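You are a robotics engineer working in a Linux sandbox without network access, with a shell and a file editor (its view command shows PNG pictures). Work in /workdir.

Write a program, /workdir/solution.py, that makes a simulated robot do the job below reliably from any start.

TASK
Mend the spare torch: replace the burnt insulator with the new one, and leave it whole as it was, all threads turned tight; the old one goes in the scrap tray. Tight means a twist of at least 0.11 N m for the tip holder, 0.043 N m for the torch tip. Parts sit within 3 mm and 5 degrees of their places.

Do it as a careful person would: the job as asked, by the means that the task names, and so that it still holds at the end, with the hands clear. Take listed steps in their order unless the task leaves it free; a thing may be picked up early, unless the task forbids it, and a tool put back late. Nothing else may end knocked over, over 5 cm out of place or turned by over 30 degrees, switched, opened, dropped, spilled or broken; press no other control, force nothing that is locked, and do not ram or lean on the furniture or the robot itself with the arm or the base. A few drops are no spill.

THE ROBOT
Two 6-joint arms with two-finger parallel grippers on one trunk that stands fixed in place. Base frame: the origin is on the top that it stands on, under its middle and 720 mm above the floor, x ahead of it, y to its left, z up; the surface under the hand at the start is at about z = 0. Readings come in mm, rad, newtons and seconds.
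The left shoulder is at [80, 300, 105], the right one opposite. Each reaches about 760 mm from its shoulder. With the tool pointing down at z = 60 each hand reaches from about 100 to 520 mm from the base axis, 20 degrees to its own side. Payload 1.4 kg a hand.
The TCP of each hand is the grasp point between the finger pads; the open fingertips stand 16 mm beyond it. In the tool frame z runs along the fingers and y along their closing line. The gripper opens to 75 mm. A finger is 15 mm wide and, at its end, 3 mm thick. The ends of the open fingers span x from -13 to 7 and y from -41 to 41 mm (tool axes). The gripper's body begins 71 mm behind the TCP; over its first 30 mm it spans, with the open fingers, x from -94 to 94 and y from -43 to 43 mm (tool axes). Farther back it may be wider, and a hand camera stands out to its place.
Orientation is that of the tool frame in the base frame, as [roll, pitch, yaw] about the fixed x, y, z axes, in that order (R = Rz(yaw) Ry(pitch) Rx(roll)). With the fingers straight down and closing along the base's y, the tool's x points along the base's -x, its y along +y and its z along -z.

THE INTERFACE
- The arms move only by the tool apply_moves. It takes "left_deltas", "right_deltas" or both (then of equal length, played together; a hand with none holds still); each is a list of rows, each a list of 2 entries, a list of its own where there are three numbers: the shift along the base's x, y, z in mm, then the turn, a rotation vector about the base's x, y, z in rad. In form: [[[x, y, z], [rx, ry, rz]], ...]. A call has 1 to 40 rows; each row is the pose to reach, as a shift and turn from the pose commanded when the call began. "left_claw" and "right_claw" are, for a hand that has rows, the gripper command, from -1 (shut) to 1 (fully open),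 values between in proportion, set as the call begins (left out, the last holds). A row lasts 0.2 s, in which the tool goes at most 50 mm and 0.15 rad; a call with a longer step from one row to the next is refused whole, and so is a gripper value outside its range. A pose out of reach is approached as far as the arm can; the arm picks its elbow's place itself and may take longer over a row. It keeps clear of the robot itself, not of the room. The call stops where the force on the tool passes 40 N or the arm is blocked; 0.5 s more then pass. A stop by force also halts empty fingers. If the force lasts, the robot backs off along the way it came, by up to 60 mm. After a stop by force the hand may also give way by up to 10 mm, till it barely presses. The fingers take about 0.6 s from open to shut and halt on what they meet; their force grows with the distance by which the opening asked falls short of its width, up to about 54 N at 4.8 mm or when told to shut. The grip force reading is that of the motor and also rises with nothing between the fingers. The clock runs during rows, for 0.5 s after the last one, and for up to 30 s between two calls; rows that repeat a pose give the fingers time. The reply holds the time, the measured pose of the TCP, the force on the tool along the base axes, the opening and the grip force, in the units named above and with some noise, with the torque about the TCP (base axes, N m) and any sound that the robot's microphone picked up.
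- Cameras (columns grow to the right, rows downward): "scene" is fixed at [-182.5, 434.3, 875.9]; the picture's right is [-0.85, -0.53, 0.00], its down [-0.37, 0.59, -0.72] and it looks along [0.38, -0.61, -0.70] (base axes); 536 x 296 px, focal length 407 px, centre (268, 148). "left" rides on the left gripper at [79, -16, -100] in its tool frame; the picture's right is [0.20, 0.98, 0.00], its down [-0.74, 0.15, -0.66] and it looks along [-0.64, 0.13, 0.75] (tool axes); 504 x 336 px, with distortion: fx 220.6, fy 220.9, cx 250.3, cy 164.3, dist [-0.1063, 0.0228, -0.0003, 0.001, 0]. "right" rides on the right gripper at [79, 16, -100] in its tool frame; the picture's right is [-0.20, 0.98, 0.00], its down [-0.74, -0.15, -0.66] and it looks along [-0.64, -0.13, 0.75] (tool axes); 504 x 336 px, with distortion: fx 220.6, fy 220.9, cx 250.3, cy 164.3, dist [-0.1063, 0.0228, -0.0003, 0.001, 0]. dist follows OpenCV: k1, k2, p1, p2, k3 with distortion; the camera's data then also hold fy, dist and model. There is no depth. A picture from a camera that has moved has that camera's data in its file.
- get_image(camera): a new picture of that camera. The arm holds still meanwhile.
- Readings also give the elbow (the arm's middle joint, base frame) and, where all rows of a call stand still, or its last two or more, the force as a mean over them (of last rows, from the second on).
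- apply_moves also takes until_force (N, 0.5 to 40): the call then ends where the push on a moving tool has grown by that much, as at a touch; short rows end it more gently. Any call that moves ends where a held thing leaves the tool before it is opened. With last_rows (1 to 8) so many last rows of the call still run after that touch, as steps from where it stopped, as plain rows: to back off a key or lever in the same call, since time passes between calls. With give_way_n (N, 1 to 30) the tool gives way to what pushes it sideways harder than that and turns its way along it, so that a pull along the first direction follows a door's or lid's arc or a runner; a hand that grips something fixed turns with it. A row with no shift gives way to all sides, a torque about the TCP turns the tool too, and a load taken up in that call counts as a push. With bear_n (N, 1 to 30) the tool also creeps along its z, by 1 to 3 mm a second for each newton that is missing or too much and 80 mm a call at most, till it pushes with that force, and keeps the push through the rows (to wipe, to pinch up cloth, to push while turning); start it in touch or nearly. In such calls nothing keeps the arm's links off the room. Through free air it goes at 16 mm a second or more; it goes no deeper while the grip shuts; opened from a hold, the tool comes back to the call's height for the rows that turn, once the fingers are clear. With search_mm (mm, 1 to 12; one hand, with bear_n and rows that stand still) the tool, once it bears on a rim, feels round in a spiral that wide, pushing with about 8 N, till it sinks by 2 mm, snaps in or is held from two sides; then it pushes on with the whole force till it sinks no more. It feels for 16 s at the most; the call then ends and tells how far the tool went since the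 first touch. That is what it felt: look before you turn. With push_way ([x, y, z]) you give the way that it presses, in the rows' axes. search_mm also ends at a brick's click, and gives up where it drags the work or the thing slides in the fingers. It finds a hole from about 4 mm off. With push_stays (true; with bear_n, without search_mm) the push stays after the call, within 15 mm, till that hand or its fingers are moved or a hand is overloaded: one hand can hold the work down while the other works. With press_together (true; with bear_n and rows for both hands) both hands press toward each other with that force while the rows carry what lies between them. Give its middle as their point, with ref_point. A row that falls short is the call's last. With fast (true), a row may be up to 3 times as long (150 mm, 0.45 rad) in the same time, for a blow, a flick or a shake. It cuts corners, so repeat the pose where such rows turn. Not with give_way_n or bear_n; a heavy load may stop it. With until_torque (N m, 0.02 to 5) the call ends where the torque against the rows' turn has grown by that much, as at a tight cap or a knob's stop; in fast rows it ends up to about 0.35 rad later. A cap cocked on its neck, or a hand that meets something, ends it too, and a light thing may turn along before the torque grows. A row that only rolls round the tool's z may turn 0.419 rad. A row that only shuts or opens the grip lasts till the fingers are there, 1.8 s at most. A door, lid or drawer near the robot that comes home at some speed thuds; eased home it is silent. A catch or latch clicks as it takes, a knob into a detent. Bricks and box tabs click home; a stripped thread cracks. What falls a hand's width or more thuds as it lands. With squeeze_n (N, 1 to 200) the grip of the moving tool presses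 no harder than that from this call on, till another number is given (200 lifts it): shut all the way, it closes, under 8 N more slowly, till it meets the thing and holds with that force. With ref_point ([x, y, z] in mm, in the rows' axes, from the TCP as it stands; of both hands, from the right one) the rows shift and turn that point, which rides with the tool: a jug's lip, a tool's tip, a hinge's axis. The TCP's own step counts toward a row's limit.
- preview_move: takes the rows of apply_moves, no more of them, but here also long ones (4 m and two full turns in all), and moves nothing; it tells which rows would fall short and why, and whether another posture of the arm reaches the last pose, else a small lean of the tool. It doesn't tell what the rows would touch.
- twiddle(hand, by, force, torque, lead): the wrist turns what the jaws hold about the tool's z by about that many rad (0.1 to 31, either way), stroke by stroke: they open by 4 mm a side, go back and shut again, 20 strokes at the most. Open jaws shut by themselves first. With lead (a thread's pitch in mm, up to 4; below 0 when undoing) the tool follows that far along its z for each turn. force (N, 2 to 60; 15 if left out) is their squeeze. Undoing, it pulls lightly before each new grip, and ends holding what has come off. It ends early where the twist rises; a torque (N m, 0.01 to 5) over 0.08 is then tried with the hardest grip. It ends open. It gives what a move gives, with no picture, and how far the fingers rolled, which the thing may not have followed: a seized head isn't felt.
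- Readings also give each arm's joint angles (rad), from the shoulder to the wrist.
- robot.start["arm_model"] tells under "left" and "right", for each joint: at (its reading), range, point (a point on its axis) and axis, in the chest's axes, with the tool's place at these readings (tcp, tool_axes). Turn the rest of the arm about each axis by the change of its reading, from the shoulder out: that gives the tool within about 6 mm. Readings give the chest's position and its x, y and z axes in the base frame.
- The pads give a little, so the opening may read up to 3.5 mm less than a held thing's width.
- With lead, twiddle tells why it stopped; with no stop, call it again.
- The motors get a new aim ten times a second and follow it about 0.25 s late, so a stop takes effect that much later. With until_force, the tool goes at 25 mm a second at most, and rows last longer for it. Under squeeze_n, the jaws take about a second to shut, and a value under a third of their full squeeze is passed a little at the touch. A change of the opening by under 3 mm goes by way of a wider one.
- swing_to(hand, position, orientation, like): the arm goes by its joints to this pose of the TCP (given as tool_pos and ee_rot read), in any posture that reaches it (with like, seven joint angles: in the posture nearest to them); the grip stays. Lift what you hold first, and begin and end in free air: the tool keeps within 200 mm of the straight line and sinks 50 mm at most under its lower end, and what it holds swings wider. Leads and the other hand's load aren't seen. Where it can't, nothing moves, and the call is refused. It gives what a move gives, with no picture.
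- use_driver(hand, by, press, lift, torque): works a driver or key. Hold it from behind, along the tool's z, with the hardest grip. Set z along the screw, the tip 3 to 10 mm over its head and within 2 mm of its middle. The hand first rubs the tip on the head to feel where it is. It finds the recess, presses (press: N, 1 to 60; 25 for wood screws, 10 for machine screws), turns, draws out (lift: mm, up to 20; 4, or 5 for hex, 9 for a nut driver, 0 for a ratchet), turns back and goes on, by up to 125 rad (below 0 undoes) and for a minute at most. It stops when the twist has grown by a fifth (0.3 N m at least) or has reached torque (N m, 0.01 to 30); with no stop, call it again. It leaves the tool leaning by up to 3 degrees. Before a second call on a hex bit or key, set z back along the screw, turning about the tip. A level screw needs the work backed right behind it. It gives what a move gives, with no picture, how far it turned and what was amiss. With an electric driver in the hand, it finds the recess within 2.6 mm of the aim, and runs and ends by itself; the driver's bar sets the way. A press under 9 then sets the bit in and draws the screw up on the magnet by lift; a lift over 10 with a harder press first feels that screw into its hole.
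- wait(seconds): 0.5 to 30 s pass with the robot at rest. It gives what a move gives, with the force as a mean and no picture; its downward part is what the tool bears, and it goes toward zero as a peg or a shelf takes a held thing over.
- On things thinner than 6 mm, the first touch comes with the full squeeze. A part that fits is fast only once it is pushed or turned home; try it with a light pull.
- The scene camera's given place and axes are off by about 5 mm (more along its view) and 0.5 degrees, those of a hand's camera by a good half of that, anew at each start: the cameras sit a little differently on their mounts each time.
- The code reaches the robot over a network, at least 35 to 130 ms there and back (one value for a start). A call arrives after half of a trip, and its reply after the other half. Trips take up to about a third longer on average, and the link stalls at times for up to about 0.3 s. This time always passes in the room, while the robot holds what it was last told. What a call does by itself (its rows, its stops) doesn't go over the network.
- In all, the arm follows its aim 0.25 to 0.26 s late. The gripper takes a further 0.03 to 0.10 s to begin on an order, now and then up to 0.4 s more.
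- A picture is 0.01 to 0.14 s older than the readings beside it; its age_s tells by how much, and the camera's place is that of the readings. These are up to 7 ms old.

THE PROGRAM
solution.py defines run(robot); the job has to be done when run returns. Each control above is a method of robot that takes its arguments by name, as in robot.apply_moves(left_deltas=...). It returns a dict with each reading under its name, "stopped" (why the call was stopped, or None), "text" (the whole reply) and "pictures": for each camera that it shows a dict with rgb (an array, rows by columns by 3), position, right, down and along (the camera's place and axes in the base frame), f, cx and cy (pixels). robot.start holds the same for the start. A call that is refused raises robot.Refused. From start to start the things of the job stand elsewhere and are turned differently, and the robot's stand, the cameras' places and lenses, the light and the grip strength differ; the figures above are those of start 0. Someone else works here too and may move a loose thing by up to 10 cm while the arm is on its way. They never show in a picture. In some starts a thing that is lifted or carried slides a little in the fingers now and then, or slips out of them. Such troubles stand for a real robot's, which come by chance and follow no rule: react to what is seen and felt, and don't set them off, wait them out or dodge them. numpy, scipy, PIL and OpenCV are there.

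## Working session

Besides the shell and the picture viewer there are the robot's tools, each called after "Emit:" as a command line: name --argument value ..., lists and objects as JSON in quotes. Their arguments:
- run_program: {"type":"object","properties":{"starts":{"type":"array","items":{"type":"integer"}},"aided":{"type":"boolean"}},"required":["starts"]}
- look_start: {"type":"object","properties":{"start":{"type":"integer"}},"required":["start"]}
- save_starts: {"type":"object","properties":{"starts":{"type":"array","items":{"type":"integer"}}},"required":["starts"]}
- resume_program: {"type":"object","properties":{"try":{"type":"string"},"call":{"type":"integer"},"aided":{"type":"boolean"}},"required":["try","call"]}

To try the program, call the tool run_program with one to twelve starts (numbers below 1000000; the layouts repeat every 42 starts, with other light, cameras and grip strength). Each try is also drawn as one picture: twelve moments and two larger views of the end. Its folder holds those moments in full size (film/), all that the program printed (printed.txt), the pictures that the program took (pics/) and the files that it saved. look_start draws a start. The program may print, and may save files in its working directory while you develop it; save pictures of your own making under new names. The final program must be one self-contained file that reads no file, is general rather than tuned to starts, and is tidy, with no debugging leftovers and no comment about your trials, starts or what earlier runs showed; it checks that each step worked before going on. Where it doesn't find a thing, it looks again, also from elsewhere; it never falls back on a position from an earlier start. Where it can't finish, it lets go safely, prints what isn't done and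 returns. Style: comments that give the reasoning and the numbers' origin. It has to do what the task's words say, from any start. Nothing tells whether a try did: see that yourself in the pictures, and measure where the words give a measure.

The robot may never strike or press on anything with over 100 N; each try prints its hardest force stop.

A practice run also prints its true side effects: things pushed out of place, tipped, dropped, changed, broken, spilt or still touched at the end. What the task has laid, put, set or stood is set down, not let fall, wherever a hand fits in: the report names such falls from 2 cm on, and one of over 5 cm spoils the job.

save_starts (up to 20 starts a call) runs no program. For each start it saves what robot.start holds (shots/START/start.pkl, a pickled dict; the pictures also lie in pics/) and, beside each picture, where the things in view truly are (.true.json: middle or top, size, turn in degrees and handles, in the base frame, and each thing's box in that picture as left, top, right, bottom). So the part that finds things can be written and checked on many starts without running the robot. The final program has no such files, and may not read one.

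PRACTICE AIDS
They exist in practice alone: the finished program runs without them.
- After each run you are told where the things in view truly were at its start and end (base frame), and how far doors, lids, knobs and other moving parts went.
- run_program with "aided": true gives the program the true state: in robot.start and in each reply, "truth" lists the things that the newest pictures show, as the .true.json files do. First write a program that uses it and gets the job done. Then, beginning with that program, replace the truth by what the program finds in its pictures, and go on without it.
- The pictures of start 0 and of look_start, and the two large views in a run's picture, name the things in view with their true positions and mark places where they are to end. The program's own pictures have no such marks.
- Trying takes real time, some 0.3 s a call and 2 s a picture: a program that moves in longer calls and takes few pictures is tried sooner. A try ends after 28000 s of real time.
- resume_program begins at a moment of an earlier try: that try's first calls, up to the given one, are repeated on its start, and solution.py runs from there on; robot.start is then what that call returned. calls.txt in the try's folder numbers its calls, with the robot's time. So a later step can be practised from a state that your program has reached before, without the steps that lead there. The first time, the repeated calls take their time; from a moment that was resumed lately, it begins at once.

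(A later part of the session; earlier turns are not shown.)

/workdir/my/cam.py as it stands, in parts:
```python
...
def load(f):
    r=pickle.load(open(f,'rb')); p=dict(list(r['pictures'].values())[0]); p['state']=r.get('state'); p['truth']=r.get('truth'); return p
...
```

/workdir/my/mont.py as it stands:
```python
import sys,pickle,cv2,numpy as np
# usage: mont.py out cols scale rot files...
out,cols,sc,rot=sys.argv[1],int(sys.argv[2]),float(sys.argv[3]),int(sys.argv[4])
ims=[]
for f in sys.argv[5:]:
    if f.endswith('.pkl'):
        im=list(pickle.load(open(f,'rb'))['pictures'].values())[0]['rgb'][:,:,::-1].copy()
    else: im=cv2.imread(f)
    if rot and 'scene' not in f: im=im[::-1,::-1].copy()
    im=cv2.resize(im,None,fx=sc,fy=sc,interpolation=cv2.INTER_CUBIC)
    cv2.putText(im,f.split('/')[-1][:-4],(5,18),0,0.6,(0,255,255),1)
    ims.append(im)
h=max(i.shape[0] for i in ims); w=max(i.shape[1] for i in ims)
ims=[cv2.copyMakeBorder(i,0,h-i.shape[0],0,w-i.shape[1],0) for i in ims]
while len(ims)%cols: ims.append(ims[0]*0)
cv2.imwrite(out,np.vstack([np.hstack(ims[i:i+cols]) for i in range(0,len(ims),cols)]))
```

View /workdir/start0/pics/000_scene.png

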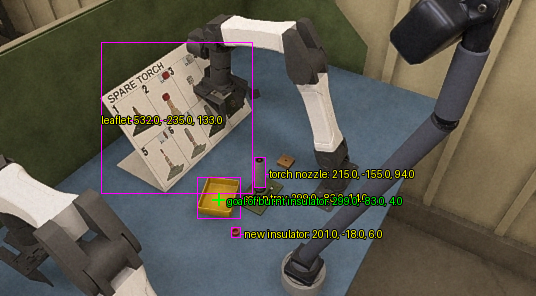

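```bash
cd /workdir; cat my/ba_p.py; cat my/tab.py; python my/tab.py; cat shots/0/pics/000_scene.true.json | head -c 3500
```

```text
import sys; sys.path.insert(0,'/workdir/my')
from ba import *
def fingers(p):
    o=p['state']['right_opening']/2; Rt=Rot.from_euler('xyz',p['state']['right_ee_rot']).as_matrix(); out=[]
    for sg in(-1,1):
      for lev in ([(18,(-6,8),4),(-10,(-30,9),8)],[(-8,(-30,9),8),(-50,(-88,12),47)]):
        V=np.array([[x,sg*(o+y),z] for z,xs,th in lev for x in xs for y in(-1,th)],float)-[2.6,1.1,-3.2]
        W=V@Rt.T+p['state']['right_tool_pos']; C=(W-p['position'])@Rof(p).T
        out.append(((C-p['t'])@p['R'],None))
    return out
NOZ=np.array([-1.,0,1.]); WHITE=np.array([-1.1,0,1.]); COPPER=BRASS; BURNT=np.array([0,0,1.]); HOLE=np.array([1.,0,1.])*.5
def model(a,p):
    pc=[(box(a['W'],a['L'],a['T0'],a['T']),GREEN)]
    pc+=[(ringv(a['rs'],a['hs'],c=(i*28,j*48)),SCREW.copy()) for i in(-1,1) for j in(-1,1)]
    pc+=[(box(25,32,6,26),None),(lathe((16.5,20),(16.5,36),(14.5,49)),None)]
    st=p['stage']
    if st=='nozzle':
        pc+=[(lathe((a['rn'],53),(a['rn'],a['zn']),(a['rn2'],138)),NOZ),(lathe((14,45),(14.5,53)),None),(ringv(a['rn3'],138),HOLE)]
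    else:
        pc+=[(lathe((a['r3'],a['z30']),(a['r3'],61.5),(a['r3']-.5,62)),BRASS)]
        if st=='bare': pc+=[(lathe((a['r2'],62),(a['r2'],a['z2']-.7),(a['r2']-.7,a['z2'])),BRASS)]
        else: pc+=[(lathe((a['rb'],62),(a['rb'],74)),BURNT),(lathe((a['rd'],74),(a['rd'],92)),WHITE)]
        if st=='holder':
            B2=BRASS.copy()
            pc+=[(lathe((a['rh'],92),(a['rh'],114),n=6),B2),(lathe((a['rt'],114),(a['rt'],a['zt']),(a['rt2'],138)),B2)]
        else: pc+=[(lathe((a['r1'],a['z2']),(a['r1'],a['z1']-.5),(a['r1']-.5,a['z1'])),BRASS)]
    return pc+fingers(p)
import glob
fs=[(f,'bare') for f in sorted(glob.glob('runs/010_start1/v0*.pkl'))+[f'runs/009_start1/{n}.pkl' for n in 'qrs']]
fs+=[(f'runs/006_start1/{n}.pkl','nozzle') for n in 'ghijk']+[(f'runs/007_start1/{n}.pkl','nozzle') for n in 'ab']
fs+=[(f'runs/007_start1/{n}.pkl','holder') for n in 'jklm']+[('runs/008_start1/a.pkl','holder')]+[(f'runs/009_start1/{n}.pkl','rings') for n in 'fg']
views=[]
for f,st in fs:
    p=prep(load(f)); p['R']=Rof(p)@Rot.from_rotvec(np.radians([1.3,1.2,1.3])).as_matrix(); p['t']=Rof(p)@(np.array([214.3,-50.3,-.5])-p['position']); p['stage']=st; views.append(p)
par=dict(W=40.15,L=60.1,T0=2.4,T=5.9,rs=6.1,hs=8.5,r3=10.75,z30=49.,r2=6.75,z2=90.3,r1=3.85,z1=99.1,rn=14.,zn=115.,rn2=10.5,rn3=7.5,rb=10.5,rd=10.5,rh=9.8,rt=5.,zt=132.,rt2=3.)
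bundle(views,model,par,list(par),[(6,0),(4,0),(3,0),(2.5,1),(2,1),(1.5,1),(1.5,1),(1.5,1)])
for p in views:
    Rw=Rof(p).T@p['R']; off,w,I=p['res']
    print(p['stage'],(Rof(p).T@(p['t']+p['R']@[0,0,100])+p['position']).round(2),np.degrees(Rot.from_matrix(Rw).as_rotvec()).round(2),np.sqrt((off**2*w).sum()/w.sum()).round(2))
cv2.imwrite('my/m.png',tile([draw(p,*p['dbg'],sc=4) for p in [views[i] for i in (14,16,19,21,22,26)]],3))
import json,glob,pickle,os
for s in sorted(int(x) for x in os.listdir('shots')):
    th={}
    for c in ['scene','left','right']:
        for t in json.load(open(f'shots/{s}/pics/000_{c}.true.json'))['things']:
            if 'centre' in t: th[t['name']]=t
    d=pickle.load(open(f'shots/{s}/start.pkl','rb'))
    print(s,' | '.join(f"{n.split()[-1][:6]} {t['centre'][0]:.0f},{t['centre'][1]:.0f},{t['centre'][2]:.0f} y{t['yaw']:.0f}" for n,t in sorted(th.items())), 'R',[round(v) for v in d['right_tool_pos']],'L',[round(v) for v in d['left_tool_pos']])
0 leafle 532,-235,133 y-91 | insula 201,-18,6 y84 | tray 299,-83,14 y-68 | nozzle 215,-155,94 y-90 R [396, -295, 126] L [397, 293, 122]
1 leafle 500,-84,133 y-105 | insula 131,-25,6 y23 | tray 192,93,14 y-9 | nozzle 215,-55,94 y-90 R [305, -294, 127] L [397, 294, 119]
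2 leafle 560,-157,133 y-96 | insula 229,47,6 y-36 | tray 128,2,14 y-94 | nozzle 215,-105,94 y-90 R [397, -294, 127] L [397, 294, 121]
3 leafle 524,-80,133 y-104 | insula 120,-74,6 y41 | tray 270,85,14 y-90 | nozzle 215,-155,94 y-90 R [306, -295, 126] L [397, 294, 119]
4 leafle 469,-65,133 y-98 | insula 277,-80,6 y145 | tray 187,93,14 y-152 | nozzle 215,-105,94 y-90 R [306, -295, 127] L [397, 294, 118]
5 leafle 483,3,133 y-75 | insula 125,-48,6 y66 | tray 195,105,14 y-56 | nozzle 215,-55,94 y-90 R [398, -294, 125] L [397, 294, 117]
6 leafle 541,43,133 y-71 | insula 319,75,6 y-176 | tray 270,185,14 y-90 | nozzle 215,-55,94 y-90 R [398, -295, 125] L [388, 220, 133]
7 leafle 467,-100,133 y-99 | insula 171,-188,6 y-79 | tray 231,12,14 y-35 | nozzle 165,-105,94 y-90 R [306, -294, 127] L [397, 295, 119]
8 leafle 464,-162,133 y-76 | insula 275,-81,6 y-69 | tray 196,59,14 y53 | nozzle 215,-105,94 y-90 R [306, -294, 127] L [397, 293, 121]
9 leafle 516,-127,133 y-85 | insula 62,88,6 y68 | tray 228,171,14 y80 | nozzle 165,-5,94 y-90 R [399, -294, 124] L [398, 294, 117]
10 leafle 452,-51,133 y-97 | insula 211,44,6 y98 | tray 228,169,14 y145 | nozzle 215,-55,94 y-90 R [306, -294, 128] L [397, 294, 121]
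11 leafle 450,-252,133 y-93 | insula 233,-248,6 y27 | tray 193,67,14 y79 | nozzle 215,-155,94 y-90 R [306, -295, 127] L [397, 294, 120]
12 leafle 548,-51,133 y-79 | insula 122,-67,6 y-69 | tray 270,135,14 y-90 | nozzle 215,-105,94 y-90 R [398, -294, 124] L [398, 294, 117]
14 leafle 564,2,133 y-83 | insula 365,25,6 y-109 | tray 192,106,14 y143 | nozzle 215,-55,94 y-90 R [395, -294, 128] L [397, 294, 130]
15 leafle 526,-167,133 y-89 | insula 189,-183,6 y88 | tray 168,105,14 y178 | nozzle 165,-105,94 y-90 R [398, -294, 125] L [398, 294, 118]
16 leafle 474,-191,133 y-83 | tray 124,61,14 y104 | nozzle 165,-155,94 y-90 R [306, -295, 127] L [395, 294, 120]
17 leafle 433,-234,133 y-92 | insula 107,-17,6 y-11 | tray 220,135,14 y-90 | nozzle 165,-105,94 y-90 R [306, -294, 126] L [397, 294, 114]
18 leafle 449,-164,133 y-85 | insula 191,54,6 y-60 | tray 270,185,14 y-90 | nozzle 215,-55,94 y-90 R [306, -295, 127] L [397, 294, 126]
19 leafle 558,-155,133 y-91 | insula 267,142,6 y173 | tray 127,28,14 y92 | nozzle 215,-55,94 y-90 R [398, -294, 125] L [397, 294, 118]
20 leafle 543,-27,133 y-93 | insula 248,-30,6 y74 | tray 220,135,14 y-90 | nozzle 165,-105,94 y-90 R [397, -294, 127] L [398, 294, 119]
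21 leafle 418,-25,133 y-92 | insula 82,114,6 y82 | tray 196,128,14 y-147 | nozzle 165,-55,94 y-90 R [306, -294, 127] L [397, 294, 113]
22 leafle 481,11,133 y-75 | insula 21,114,6 y-56 | tray 239,154,14 y-84 | nozzle 165,-5,94 y-90 R [398, -294, 125] L [398, 295, 117]
23 leafle 575,-48,133 y-82 | insula 151,-38,6 y172 | tray 230,120,14 y-77 | nozzle 215,-105,94 y-90 R [398, -294, 124] L [398, 294, 117]
24 leafle 568,-72,133 y-82 | tray 270,185,14 y-90 | nozzle 215,-55,94 y-90 R [398, -294, 125] L [398, 294, 117]
25 leafle 475,-76,133 y-71 | insula 128,-109,6 y46 | tray 156,62,14 y97 | nozzle 215,-155,94 y-90 R [397, -294, 125] L [398, 294, 119]
26 leafle 541,-36,133 y-105 | insula 202,-84,6 y120 | tray 237,16,14 y-13 | nozzle 215,-155,94 y-90 R [387, -220, 125] L [397, 294, 117]
27 leafle 524,-18,133 y-69 | insula 218,-160,6 y168 | tray 244,151,14 y-9 | nozzle 215,-55,94 y-90 R [398, -295, 124] L [397, 294, 117]
28 leafle 534,-145,133 y-99 | insula 254,-23,6 y157 | tray 160,61,14 y-96 | nozzle 215,-155,94 y-90 R [387, -220, 127] L [397, 294, 120]
29 leafle 413,-139,133 y-80 | insula 90,67,6 y-65 | tray 189,40,14 y-23 | nozzle 115,-55,94 y-90 R [306, -295, 127] L [397, 294, 109]
30 leafle 455,-106,133 y-96 | insula 103,26,6 y78 | tray 254,94,14 y111 | nozzle 215,-105,94 y-90 R [306, -295, 126] L [398, 294, 112]
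31 leafle 427,24,133 y-86 | tray 245,111,14 y-101 | nozzle 165,-5,94 y-90 R [398, -295, 125] L [306, 294, 142]
32 leafle 556,-146,133 y-93 | tray 195,103,14 y-97 | nozzle 215,-55,94 y-90 R [399, -294, 124] L [397, 293, 115]
33 leafle 526,-63,133 y-80 | insula 103,-60,6 y16 | tray 233,35,14 y-144 | nozzle 215,-105,94 y-90 R [398, -295, 126] L [398, 294, 114]
34 leafle 478,-25,133 y-80 | insula 157,-27,6 y45 | tray 244,130,14 y-43 | nozzle 215,-55,94 y-90 R [397, -295, 126] L [398, 294, 114]
35 leafle 581,-83,133 y-93 | insula 322,68,6 y118 | tray 270,185,14 y-90 | nozzle 215,-55,94 y-90 R [396, -294, 126] L [397, 294, 122]
36 leafle 510,-123,133 y-71 | insula 97,-101,6 y41 | tray 199,57,14 y158 | nozzle 215,-105,94 y-90 R [397, -294, 125] L [398, 294, 118]
37 leafle 440,-195,133 y-97 | insula 289,83,6 y-167 | tray 270,185,14 y-90 | nozzle 215,-55,94 y-90 R [306, -295, 127] L [398, 293, 120]
38 leafle 527,-231,133 y-94 | insula 223,-1,6 y-157 | tray 168,110,14 y21 | nozzle 215,-105,94 y-90 R [396, -294, 128] L [398, 294, 126]
39 leafle 479,16,133 y-85 | insula 56,-106,6 y167 | tray 256,-19,14 y127 | nozzle 165,-105,94 y-90 R [398, -295, 125] L [398, 299, 117]
40 leafle 382,-115,133 y-95 | insula 15,91,6 y116 | tray 176,75,14 y-158 | nozzle 115,-55,94 y-90 R [378, -410, 122] L [397, 294, 113]
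41 leafle 452,64,133 y-80 | insula 143,-79,6 y14 | tray 198,84,14 y125 | nozzle 215,-55,94 y-90 R [398, -295, 125] L [306, 294, 128]
55 leafle 522,-239,133 y-75 | insula 181,-76,6 y103 | tray 171,55,14 y-138 | nozzle 215,-155,94 y-90 R [397, -295, 128] L [397, 295, 120]
{"time_s": 0.0, "things": [{"name": "new insulator", "centre": [201.0, -18.0, 6.0], "size": [21.0, 21.0, 12.0], "yaw": 84.0, "tilt": 0, "foot_top_z": [0.0, 12.0], "box": [231, 227, 240, 237]}, {"name": "torch nozzle", "centre": [215.0, -155.0, 94.0], "size": [29.0, 29.0, 88.0], "yaw": -90.0, "tilt": 0, "foot_top_z": [50.0, 138.0], "box": [254, 157, 265, 187]}, {"name": "scrap tray", "top": [299.0, -83.0, 4.0], "size": [104.0, 84.0], "yaw": -68.0}, {"name": "leaflet", "centre": [532.0, -235.0, 133.0], "size": [420.0, 193.0, 265.0], "yaw": -91.0, "tilt": 0, "foot_top_z": [0.0, 265.0], "box": [101, 42, 252, 193]}, {"name": "scrap tray", "centre": [299.0, -83.0, 14.0], "size": [110.0, 90.0, 28.0], "yaw": -68.0, "tilt": 0, "foot_top_z": [0.0, 28.0], "box": [197, 177, 240, 218]}]}
```

```bash
cd /workdir; ls runs/007_start1/*.pkl runs/009_start1/*.pkl runs/011_start2/ runs/006_start1/*.pkl | tr '\n' ' '; python my/mont.py my/m.png 3 1 1 runs/006_start1/h.pkl runs/007_start1/b.pkl runs/007_start1/k.pkl runs/009_start1/b.pkl runs/009_start1/f.pkl runs/009_start1/k.pkl
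```

```text
runs/006_start1/a.pkl runs/006_start1/b.pkl runs/006_start1/c.pkl runs/006_start1/d.pkl runs/006_start1/e.pkl runs/006_start1/f.pkl runs/006_start1/g.pkl runs/006_start1/h.pkl runs/006_start1/i.pkl runs/006_start1/j.pkl runs/006_start1/k.pkl runs/006_start1/l.pkl runs/007_start1/a.pkl runs/007_start1/b.pkl runs/007_start1/c.pkl runs/007_start1/d.pkl runs/007_start1/e.pkl runs/007_start1/f.pkl runs/007_start1/g.pkl runs/007_start1/h.pkl runs/007_start1/i.pkl runs/007_start1/j.pkl runs/007_start1/k.pkl runs/007_start1/l.pkl runs/007_start1/m.pkl runs/009_start1/a.pkl runs/009_start1/b.pkl runs/009_start1/c.pkl runs/009_start1/d.pkl runs/009_start1/e.pkl runs/009_start1/f.pkl runs/009_start1/g.pkl runs/009_start1/h.pkl runs/009_start1/i.pkl runs/009_start1/j.pkl runs/009_start1/k.pkl runs/009_start1/l.pkl runs/009_start1/m.pkl runs/009_start1/n.pkl runs/009_start1/o.pkl runs/009_start1/p.pkl runs/009_start1/q.pkl runs/009_start1/r.pkl runs/009_start1/s.pkl  runs/011_start2/: calls.txt film film.png front.pkl pics printed.txt sc.pkl side.pkl solution.py 
```

View /workdir/my/m.png

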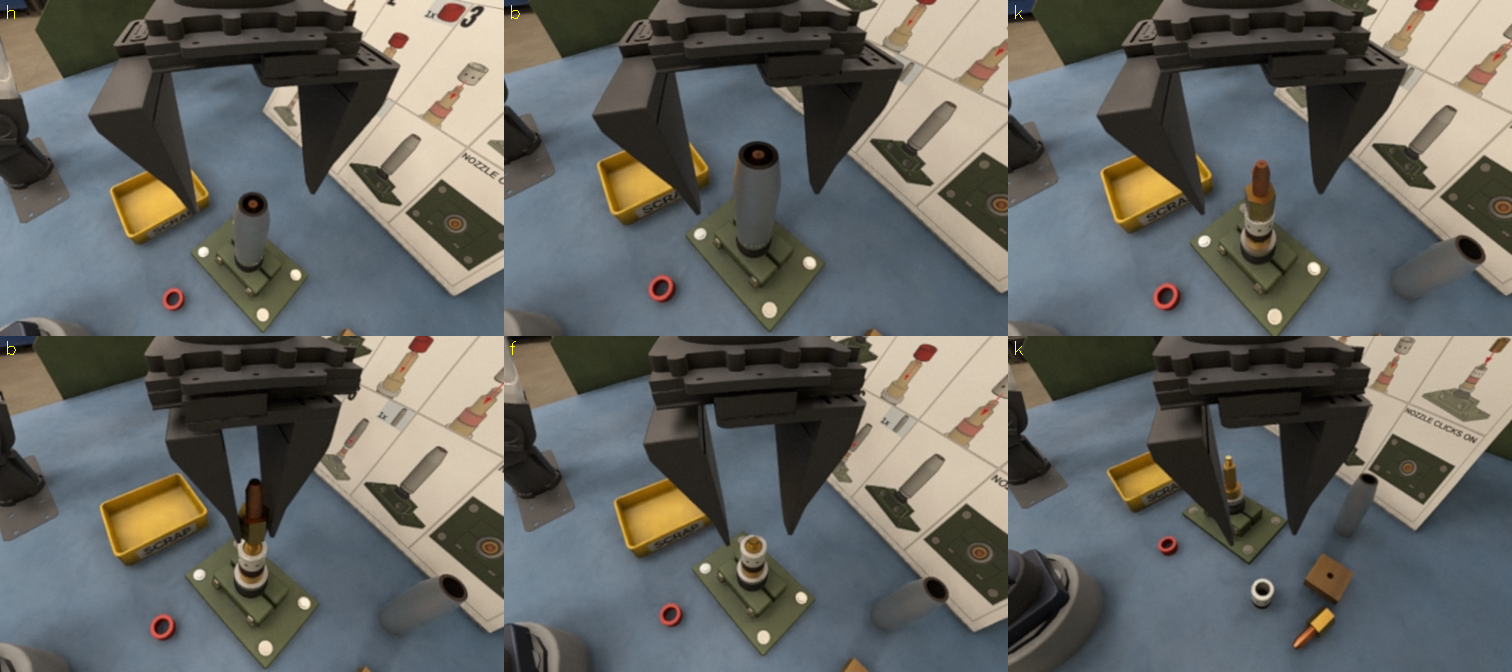

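```bash
cd /workdir; cat my/hyst.py; cat solution.py | head -60; head -c 1800 runs/011_start2/printed.txt; cat runs/011_start2/calls.txt | head -20; python - <<'E'
import pickle,numpy as np
d=pickle.load(open('shots/0/start.pkl','rb'))
for k,v in d['arm_model']['right'].items(): print(k,v)
print([k for k in d])
E
```

```text
import sys; sys.path.insert(0,'my')
from kin import *
import cv2
d=pickle.load(open('shots/1/start.pkl','rb')); k=Kin(d,'right')
log=pickle.load(open('runs/010_start1/log.pkl','rb'))
P=log[0][2].copy(); R=log[0][3].copy(); Q=[];C=[];QR=[]
for dd,w,p,Rm,q,F,M in log:
    P=P+dd; R=Rot.from_rotvec(w).as_matrix()@R
    Q.append(k.ik(p,Rm,q)[0][k.idx]); C.append(k.ik(P,R,q)[0][k.idx]); QR.append(np.array(q)[k.idx])
Q=np.array(Q);C=np.array(C);QR=np.array(QR)
print('ik - reading',(Q-QR).mean(0).round(4),(Q-QR).std(0).round(4))
W=1500;H=200
im=np.full((H*6,W,3),255,np.uint8)
for j in range(6):
    lo=min(C[:,j].min(),Q[:,j].min()); hi=max(C[:,j].max(),Q[:,j].max())
    for arr,col in [(C,(255,0,0)),(Q,(0,0,255))]:
        pts=np.c_[np.arange(len(Q))*W/len(Q),H*j+H-5-(arr[:,j]-lo)/(hi-lo)*(H-10)].astype(np.int32); cv2.polylines(im,[pts],False,col)
    cv2.putText(im,f'j{j} range {hi-lo:.3f}',(5,H*j+15),0,0.5,(0,0,0))
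    s=(C-Q)[1:,j]; dq=np.diff(Q[:,j])
    up=dq>0.0015; dn=dq<-0.0015
    print(j,'up',s[up].mean().round(4),s[up].std().round(4),up.sum(),'dn',s[dn].mean().round(4),s[dn].std().round(4),dn.sum())
    for sel in (up,dn): print('    ',[(round(a*1e3,1),round(b*1e3,1)) for a,b in sorted(zip(dq[sel].tolist(),s[sel].tolist()))][::max(1,sel.sum()//12)])
cv2.imwrite('my/m.png',im)
T=[]
for (dd,w,p,Rm,q,F,M) in log:
    P,Rr,pts,axs=k.fk(np.array(q),True)
    T.append(np.cross(axs,P-pts)@np.array(F)/1000+axs@np.array(M))
T=np.array(T)
for j in range(6):
    A=np.c_[(C-Q)[:,j],np.ones(len(T))]; c=np.linalg.lstsq(A,T[:,j],rcond=None)[0]; print(j,'kp,off',c.round(2),'resid',(A@c-T[:,j]).std().round(3),'in rad',((A@c-T[:,j]).std()/c[0]).round(4))
import numpy as np, pickle, cv2
from scipy.spatial.transform import Rotation as Rot
def rpy(v): return Rot.from_euler('xyz',v).as_matrix()
def down(yaw=0.0, pitch=0.0):
    return Rot.from_euler('z',yaw).as_matrix()@Rot.from_euler('y',pitch).as_matrix()@np.diag([-1.,1,-1])
class Arm:
    def __init__(s,robot,side):
        s.r=robot; s.side=side; s.last=robot.start; s.n=0
    @property
    def p(s): return np.array(s.last[s.side+'_tool_pos'])
    @property
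    def R(s): return rpy(s.last[s.side+'_ee_rot'])
    def show(s,tag=''):
        l=s.last; k=s.side
        print(tag,'t',l['clock'],'p',l[k+'_tool_pos'],'r',l[k+'_ee_rot'],'F',l[k+'_contact_force'],'M',l[k+'_moment'],'o',l[k+'_opening'],'g',l[k+'_grasp_force'],'q',l[k+'_joint angles'],'stop',l['stopped'],flush=True)
    def rows(s,rows,claw=None,**kw):
        a={s.side+'_deltas':[[list(map(float,d)),list(map(float,w))] for d,w in rows]}
        if claw is not None: a[s.side+'_claw']=claw
        s.last=s.r.apply_moves(**a,**kw); return s.last
    def rel(s,d,w=(0,0,0),step=30,astep=0.12,hold=0,**kw):
        d=np.array(d,float); w=np.array(w,float)
        n=max(1,int(np.ceil(max(np.linalg.norm(d)/step,np.linalg.norm(w)/astep))))
        return s.rows([(d*(i+1)/n,w*(i+1)/n) for i in range(n)]+[(d,w)]*hold,**kw)
    def go(s,p,R=None,it=1,**kw):
        for i in range(it):
            w=Rot.from_matrix(R@s.R.T).as_rotvec() if R is not None else np.zeros(3)
            s.rel(np.array(p)-s.p,w,**kw)
    def pic(s,name,cam=None):
        r=s.r.get_image(camera=cam or s.side); r["state"]={k:v for k,v in s.last.items() if k!="pictures"}
        pickle.dump(r,open(f'{name}.pkl','wb')); return r
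    def extra(s): print('   >>',[l for l in s.last['text'].split('\n') if not l.startswith(('left_','right_','chest','clock'))])
    def tw(s,**kw):
        s.last=s.r.twiddle(hand=s.side,**kw); s.show('twiddle'); s.extra()
def truth(r,*names):
    for t in r.get('truth',[]):
        if any(n in t['name'] for n in names): print('     ',t)
def run(robot):
    a=Arm(robot,'right'); b=Arm(robot,'left')
    a.go([260,-150,165],down(0.3)); a.go([260,30,130],down(0.0),it=2); a.show()
    b.last=a.last
    b.go([300,300,160],down(-0.8)); b.go([255,230,215],down(-np.pi/2,-0.6),it=2); b.show()
    b.pic('side'); 
    a.last=b.last
    a.go([260,30,130],down(np.pi/2),it=2); a.show(); b.last=a.last
    b.pic('front')
    a.pic('sc','scene')
    b.go([300,300,170],down(-0.8)); a.last=b.last
    for tgt in [(15,91),(21,114),(62,88),(82,114),(90,67),(103,26),(107,-17),(56,-106),(97,-101),(103,-60),(125,-48),(80,-40)]:
        az=np.arctan2(tgt[1]+300,tgt[0]-60)
        for dy in (0,-1.2,1.2):
            R=down(az+dy); w=Rot.from_matrix(R@a.R.T).as_rotvec()
            r=robot.preview_move(right_deltas=[[list(np.r_[tgt,130]-a.p),list(w)],[list(np.r_[tgt,19]-a.p),list(w)]])
            print(tgt,dy,r['text'][:260].replace('\n',' | '))
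    print(r.keys())
 t 4.7 p [257.8, 30.0, 131.4] r [-3.141, -0.002, 3.127] F [-0.3, -2.6, -1.8] M [0.0, 0.01, 0.03] o 75.0 g 0.1 q [0.935, 0.559, 0.0, 1.082, 1.501, 1.569, 0.951] stop None
 t 9.5 p [271.4, 252.3, 195.8] r [-3.12, 0.4, 1.801] F [0.8, -1.0, 1.8] M [0.04, 0.01, 0.05] o 75.0 g 0.2 q [0.112, -0.223, 0.0, 1.724, 1.52, 1.189, -1.21] stop None
 t 14.0 p [262.2, 32.3, 129.5] r [-3.126, 0.007, -1.562] F [1.1, 0.9, 1.0] M [-0.01, 0.01, 0.0] o 75.0 g 0.0 q [1.082, 0.637, 0.0, 0.965, 1.527, 1.58, -0.497] stop None
(15, 91) 0 right hand would fall short: row 1, 2 (row 1: joint 4 at its end (1 is at the shoulder); short by 43.0 mm and 0.017 rad; no clear posture reaches the last pose from here; it does with the tool turned by [0.314, 0.419, 0.0] rad about the base axes)
(15, 91) -1.2 right hand would fall short: row 2 (row 2: the arm would meet the robot's body; short by 9.0 mm and 0.0 rad; no clear posture reaches the last pose from here; it does with the tool turned by [0.07, 0.244, 0.0] rad about the base axes)
(15, 91) 1.2 right hand would fall short: row 2 (row 2: the arm would meet the robot's body; short by 51.0 mm and 0.0 rad; no clear posture reaches the last pose from here)
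(21, 114) 0 right hand would fall short: row 1, 2 (row 1: joint 4 at its end (1 is at the shoulder); short by 107.0 mm and 0.035 rad; no clear posture reaches the last pose from here)
(21, 114) -1.2 right hand would fall short: row 2 (row 2: the arm would meet the robot's body; short by 5.0 mm and 0.0 rad; no clear posture reaches the last pose from here; it does with the tool turned by [0.227, 0.122, 0.0] rad about the base axes)
(21, 114) 1.2 right hand would fall short: row 1 (row 1: joint 4 at its end (1 is at the shoulder); short by 19.0 mm and 0.087 rad; another posture of the arm reaches the last pos1 2.0 s apply_moves
2 3.9 s apply_moves
3 4.7 s apply_moves
4 6.7 s apply_moves
5 8.6 s apply_moves
6 9.5 s apply_moves
7 9.6 s get_image
8 11.6 s apply_moves
9 14.0 s apply_moves
10 14.1 s get_image
11 14.2 s get_image
12 15.9 s apply_moves
13 16.0 s preview_move
14 16.1 s preview_move
15 16.2 s preview_move
16 16.3 s preview_move
17 16.4 s preview_move
18 16.4 s preview_move
19 16.5 s preview_move
20 16.6 s preview_move
at [0.00908, 0.43651, 0.0, 1.28735, 1.42873, 1.56032, -0.00628]
range [[-2.58309, 3.01942], [-1.53589, 2.05949], [0.0, 0.0], [0.03491, 3.05433], [-1.53589, 1.53589], [0.03491, 3.10669], [-2.05949, 2.05949]]
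point [[60.0, -300.0, -40.9], [80.0, -299.8, 0.0], [80.0, -299.8, 0.0], [191.6, -298.8, 239.3], [442.9, -296.5, 261.2], [481.6, -296.1, 186.7], [441.7, -296.1, 151.9]]
axis [[0.0, 0.0, 1.0], [-0.0091, 1.0, 0.0], [0.0, 0.0, 0.0], [-0.0091, 1.0, 0.0], [-0.0091, 1.0, 0.0], [-0.9999, -0.0091, 0.0112], [-0.0113, 0.0105, -0.9999]]
slides [False, False, False, False, False, False, False]
tcp [396.2, -295.4, 21.4]
tool_axes [[-0.9998, -0.0155, 0.0111], [-0.0153, 0.9998, 0.0106], [-0.0113, 0.0105, -0.9999]]
['stopped', 'text', 'clock', 'left_tool_pos', 'left_ee_rot', 'left_contact_force', 'left_moment', 'left_opening', 'left_grasp_force', 'left_joint angles', 'left_elbow', 'right_tool_pos', 'right_ee_rot', 'right_contact_force', 'right_moment', 'right_opening', 'right_grasp_force', 'right_joint angles', 'right_elbow', 'chest position', 'chest axes', 'pictures', 'arm_model']
```

```bash
mkdir -p /workdir/exp && cd /workdir && cat > exp/base.py <<'E'
import pickle, time
import cv2
import numpy as np
from scipy.spatial.transform import Rotation

def turn(vector): return Rotation.from_rotvec(vector).as_matrix()
def turn_vector(matrix): return Rotation.from_matrix(matrix).as_rotvec()
def pose(position=(0, 0, 0), rotation=np.eye(3)):
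    T = np.eye(4); T[:3, :3], T[:3, 3] = rotation, position
    return T
def down(yaw, lean=0.0):
    return turn([0, 0, yaw]) @ turn([0, -lean, 0]) @ np.diag([-1.0, 1.0, -1.0])
def gap(a, b):
    return np.r_[b[:3, 3] - a[:3, 3], turn_vector(b[:3, :3] @ a[:3, :3].T)]
def nudged(T, step): return pose(T[:3, 3] + step[:3], turn(step[3:]) @ T[:3, :3])

class Chain:
    def __init__(self, start, side):
        model = start['arm_model'][side]
        real = [i for i, axis in enumerate(model['axis']) if np.any(axis)]
        self.real = real
        self.at = np.array(model['at'])[real]
        self.low, self.high = np.array(model['range'])[real].T
        self.points = np.array(model['point'])[real] + start['chest position']
        self.axes = np.array(model['axis'])[real]
        self.axes /= np.linalg.norm(self.axes, axis=1)[:, None]
        self.tool = pose(np.add(model['tcp'], start['chest position']),
                         Rotation.from_matrix(np.transpose(model['tool_axes'])).as_matrix())
    def forward(self, q, jac=False):
        T, points, axes = np.eye(4), [], []
        for R, p, a in zip(turn(self.axes * (q - self.at)[:, None]), self.points, self.axes):
            points.append(T[:3, :3] @ p + T[:3, 3]); axes.append(T[:3, :3] @ a)
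            T = T @ pose(p - R @ p, R)
        T = T @ self.tool
        if jac: return T, np.hstack([np.cross(axes, T[:3, 3] - points), axes]).T
        return T
    def inverse(self, target, q):
        w = np.array([1, 1, 1, 200, 200, 200.])
        q = np.array(q, float)
        for _ in range(30):
            T, J = self.forward(q, True)
            e = gap(T, target) * w
            if np.abs(e).max() < 0.005: return q
            J = J * w[:, None]
            d = np.linalg.solve(J.T @ J + np.eye(6), J.T @ e)
            q += d * min(1, 0.4 / np.abs(d).max())
        return None

class Log:
    def __init__(s, robot):
        s._r = robot; s.start = robot.start; s.Refused = robot.Refused; s.log = []
    def __getattr__(s, n):
        f = getattr(s._r, n)
        def g(**k):
            r = f(**k); s.log.append((n, k, r)); return r
        return g
    def save(s): pickle.dump((s.start, s.log), open('log.pkl', 'wb'))

class Raw:
    def __init__(s, robot, side):
        s.r = robot; s.side = side; s.k = Chain(robot.start, side); s.take(robot.start); s.c = s.q.copy(); s.hist = []
    def take(s, r):
        s.last = r
        s.T = pose(r[s.side + '_tool_pos'], Rotation.from_euler('xyz', r[s.side + '_ee_rot']).as_matrix())
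        s.q = s.k.inverse(s.T, np.array(r[s.side + '_joint angles'])[s.k.real])
    def joints(s, qs, **kw):
        T0 = s.k.forward(s.c)
        rows = [gap(T0, s.k.forward(q)) for q in qs]
        s.take(s.r.apply_moves(**{s.side + '_deltas': [[r[:3].tolist(), r[3:].tolist()] for r in rows]}, **kw))
        s.c = np.array(qs[-1]); s.hist.append((s.last['clock'], s.c.copy(), s.q.copy(), len(qs)))
    def to(s, q, hold=0):
        g = gap(s.k.forward(s.c), s.k.forward(q))
        n = int(np.ceil(max(np.linalg.norm(g[:3]) / 30, np.linalg.norm(g[3:]) / .11, np.abs(q - s.c).max() / .11, 1)))
        s.joints([s.c + (q - s.c) * (i + 1) / n for i in range(n)] + [q] * hold)
    def go(s, p, R, hold=0):
        q = s.k.inverse(pose(p, R), s.q)
        if q is None or (q > s.k.high - .03).any() or (q < s.k.low + .03).any(): print('skip', p); return False
        s.to(q, hold); return True
E
cat > exp/e1.py <<'E'
def run(robot):
    robot = Log(robot)
    a = Raw(robot, 'right')
    T = [t for t in robot.start['truth'] if 'nozzle' in t['name']]
    a.go([230, -300, 160], down(0))
    q0 = a.c.copy(); q0[4 - 1] -= 0.12; q0[0] = -0.1
    a.to(q0)
    u = np.array([1, 1, 1, 1, 1, 1.]) * [1, -1, -1, 1, 1, 1]
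    for d, hold in [(.06, 0), (.06, 0), (.06, 0), (.06, 4), (.06, 15), (-.06, 0), (-.06, 0), (-.06, 4), (-.06,15), (.06, 2), (.063, 0), (.066, 0), (.069, 0), (.069, 0),
                    (.06, 0), (.05, 0), (.04, 0), (.03, 0), (.02, 0), (.01, 0), (.0, 0), (-.01, 0), (-.01, 3),(0.0,5),(0.0,20)]:
        a.to(q0 + u * d, hold)
    pickle.dump(a.hist, open('hist.pkl', 'wb'))
    if not T: print('no torch'); robot.save(); return
    x, y = T[0]['centre'][:2]
    az = np.arctan2(y + 300, x - 60); r = np.hypot(x - 60, y + 300)
    def at(r, a_, z): return [60 + r * np.cos(a_), -300 + r * np.sin(a_), z]
    def shot(p, R):
        if a.go(p, R, 2): robot.get_image(camera='right')
    shot(at(150, 0, 180), down(0, .15))
    shot(at(150, .6, 190), down(.6, .2))
    shot(at(150, 1.2, 190), down(1.2, .2))
    shot(at(r - 30, az, 175), down(az, .15))
    for dy in (0, .7, 1.4, .7, 0, -.7, -1.4, -.7):
        shot(at(r, az, 160), down(az + dy, .1 if dy == 0 else 0))
    shot(at(r, az, 200), down(az, .45))
    shot(at(r, az, 160), down(az, .1))
    shot(at(r, az, 120), down(az))
    shot(at(r, az, 85), down(az))
    shot(at(r, az, 120), down(az))
    shot(at(r, az, 165), down(az, .1))
    a.go(at(200, -.1, 165), down(.5, 0))
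    shot(at(200, -.1, 60), down(1.2))
    shot(at(130, -.1, 60), down(.9))
    a.go(at(200, -.1, 165), down(.5, 0))
    robot.save()
E
cat exp/base.py exp/e1.py > solution.py
```

```text
(no output)
```

Emit:
run_program --starts '[0,2,3,5,6,9,12,20]' --aided true

```text
start 0: the program ran to its end; ended at 81 s after 69 calls; force stops 0; side effects: none; picture: runs/012_start0/film.png
truly, at the start (base frame, mm): new insulator middle [201.0, -18.0, 6.0], turned 84.0 degrees; torch nozzle middle [215.0, -155.0, 94.0], turned -90.0 degrees; scrap tray top [299.0, -83.0, 4.0], turned -68.0 degrees; leaflet middle [532.0, -235.0, 133.0], turned -91.0 degrees; scrap tray middle [299.0, -83.0, 14.0], turned -68.0 degrees
truly, at the end (base frame, mm): new insulator middle [201.0, -18.0, 6.0], turned 84.0 degrees; torch tip middle [215.0, -155.0, 123.0], turned -90.0 degrees; torch nozzle middle [215.0, -155.0, 94.0], turned -90.0 degrees; scrap tray top [299.0, -83.0, 4.0], turned -68.0 degrees; scrap tray middle [299.0, -83.0, 14.0], turned -68.0 degrees; leaflet middle [532.0, -235.0, 133.0], turned -91.0 degrees

start 2: the program ran to its end; ended at 82 s after 69 calls; force stops 0; side effects: none; picture: runs/012_start2/film.png
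truly, at the start (base frame, mm): new insulator middle [229.0, 47.0, 6.0], turned -36.0 degrees; torch nozzle middle [215.0, -105.0, 94.0], turned -90.0 degrees; scrap tray top [128.0, 2.0, 4.0], turned -94.0 degrees; leaflet middle [560.0, -157.0, 133.0], turned -96.0 degrees; scrap tray middle [128.0, 2.0, 14.0], turned -94.0 degrees
truly, at the end (base frame, mm): new insulator middle [229.0, 47.0, 6.0], turned -36.0 degrees; torch tip middle [215.0, -105.0, 123.0], turned -90.0 degrees; torch nozzle middle [215.0, -105.0, 94.0], turned -90.0 degrees; scrap tray top [128.0, 2.0, 4.0], turned -94.0 degrees; leaflet middle [560.0, -157.0, 133.0], turned -96.0 degrees; scrap tray middle [128.0, 2.0, 14.0], turned -94.0 degrees

start 3: the program ran to its end; ended at 82 s after 69 calls; force stops 0; side effects: none; picture: runs/012_start3/film.png
truly, at the start (base frame, mm): new insulator middle [120.0, -74.0, 6.0], turned 41.0 degrees; torch nozzle middle [215.0, -155.0, 94.0], turned -90.0 degrees; scrap tray top [270.0, 85.0, 4.0], turned -90.0 degrees; scrap tray middle [270.0, 85.0, 14.0], turned -90.0 degrees; leaflet middle [524.0, -80.0, 133.0], turned -104.0 degrees
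truly, at the end (base frame, mm): new insulator middle [120.0, -74.0, 6.0], turned 41.0 degrees; torch tip middle [215.0, -155.0, 123.0], turned -90.0 degrees; torch nozzle middle [215.0, -155.0, 94.0], turned -90.0 degrees; scrap tray top [270.0, 85.0, 4.0], turned -90.0 degrees; scrap tray middle [270.0, 85.0, 14.0], turned -90.0 degrees; leaflet middle [524.0, -80.0, 133.0], turned -104.0 degrees

start 5: the program ran to its end; ended at 85 s after 69 calls; force stops 0; side effects: none; picture: runs/012_start5/film.png
truly, at the start (base frame, mm): new insulator middle [125.0, -48.0, 6.0], turned 66.0 degrees; torch nozzle middle [215.0, -55.0, 94.0], turned -90.0 degrees; scrap tray top [195.0, 105.0, 4.0], turned -56.0 degrees; scrap tray middle [195.0, 105.0, 14.0], turned -56.0 degrees; leaflet middle [483.0, 3.0, 133.0], turned -75.0 degrees
truly, at the end (base frame, mm): new insulator middle [125.0, -48.0, 6.0], turned 66.0 degrees; torch nozzle middle [215.0, -55.0, 94.0], turned -90.0 degrees; scrap tray top [195.0, 105.0, 4.0], turned -56.0 degrees; scrap tray middle [195.0, 105.0, 14.0], turned -56.0 degrees; leaflet middle [483.0, 3.0, 133.0], turned -75.0 degrees

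start 6: the program ran to its end; ended at 81 s after 69 calls; force stops 0; side effects: none; picture: runs/012_start6/film.png
truly, at the start (base frame, mm): new insulator middle [319.0, 75.0, 6.0], turned -176.0 degrees; torch nozzle middle [215.0, -55.0, 94.0], turned -90.0 degrees; scrap tray top [270.0, 185.0, 4.0], turned -90.0 degrees; scrap tray middle [270.0, 185.0, 14.0], turned -90.0 degrees; leaflet middle [541.0, 43.0, 133.0], turned -71.0 degrees
truly, at the end (base frame, mm): new insulator middle [319.0, 75.0, 6.0], turned -176.0 degrees; torch tip middle [215.0, -55.0, 123.0], turned -90.0 degrees; torch nozzle middle [215.0, -55.0, 94.0], turned -90.0 degrees; scrap tray top [270.0, 185.0, 4.0], turned -90.0 degrees; scrap tray middle [270.0, 185.0, 14.0], turned -90.0 degrees; leaflet middle [541.0, 43.0, 133.0], turned -71.0 degrees

start 9: the program ran to its end; ended at 84 s after 69 calls; force stops 0; side effects: none; picture: runs/012_start9/film.png
truly, at the start (base frame, mm): new insulator middle [62.0, 88.0, 6.0], turned 68.0 degrees; torch nozzle middle [165.0, -5.0, 94.0], turned -90.0 degrees; scrap tray top [228.0, 171.0, 4.0], turned 80.0 degrees; leaflet middle [516.0, -127.0, 133.0], turned -85.0 degrees; scrap tray middle [228.0, 171.0, 14.0], turned 80.0 degrees
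truly, at the end (base frame, mm): new insulator middle [62.0, 88.0, 6.0], turned 68.0 degrees; torch nozzle middle [166.0, -5.0, 94.0], turned -90.0 degrees; scrap tray top [228.0, 171.0, 4.0], turned 80.0 degrees; scrap tray middle [228.0, 171.0, 14.0], turned 80.0 degrees; leaflet middle [516.0, -127.0, 133.0], turned -85.0 degrees

start 12: the program ran to its end; ended at 86 s after 69 calls; force stops 0; side effects: none; picture: runs/012_start12/film.png
truly, at the start (base frame, mm): new insulator middle [122.0, -67.0, 6.0], turned -69.0 degrees; torch nozzle middle [215.0, -105.0, 94.0], turned -90.0 degrees; scrap tray top [270.0, 135.0, 4.0], turned -90.0 degrees; scrap tray middle [270.0, 135.0, 14.0], turned -90.0 degrees; leaflet middle [548.0, -51.0, 133.0], turned -79.0 degrees
truly, at the end (base frame, mm): new insulator middle [122.0, -67.0, 6.0], turned -69.0 degrees; torch tip middle [215.0, -105.0, 123.0], turned -90.0 degrees; torch nozzle middle [215.0, -105.0, 94.0], turned -90.0 degrees; scrap tray top [270.0, 135.0, 4.0], turned -90.0 degrees; scrap tray middle [270.0, 135.0, 14.0], turned -90.0 degrees; leaflet middle [548.0, -51.0, 133.0], turned -79.0 degrees

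start 20: the program ran to its end; ended at 83 s after 69 calls; force stops 0; side effects: none; picture: runs/012_start20/film.png
truly, at the start (base frame, mm): new insulator middle [248.0, -30.0, 6.0], turned 74.0 degrees; torch nozzle middle [165.0, -105.0, 94.0], turned -90.0 degrees; scrap tray top [220.0, 135.0, 4.0], turned -90.0 degrees; scrap tray middle [220.0, 135.0, 14.0], turned -90.0 degrees; leaflet middle [543.0, -27.0, 133.0], turned -93.0 degrees
truly, at the end (base frame, mm): new insulator middle [248.0, -30.0, 6.0], turned 74.0 degrees; torch nozzle middle [165.0, -105.0, 94.0], turned -90.0 degrees; scrap tray top [220.0, 135.0, 4.0], turned -90.0 degrees; scrap tray middle [220.0, 135.0, 14.0], turned -90.0 degrees; leaflet middle [543.0, -27.0, 133.0], turned -93.0 degrees
```

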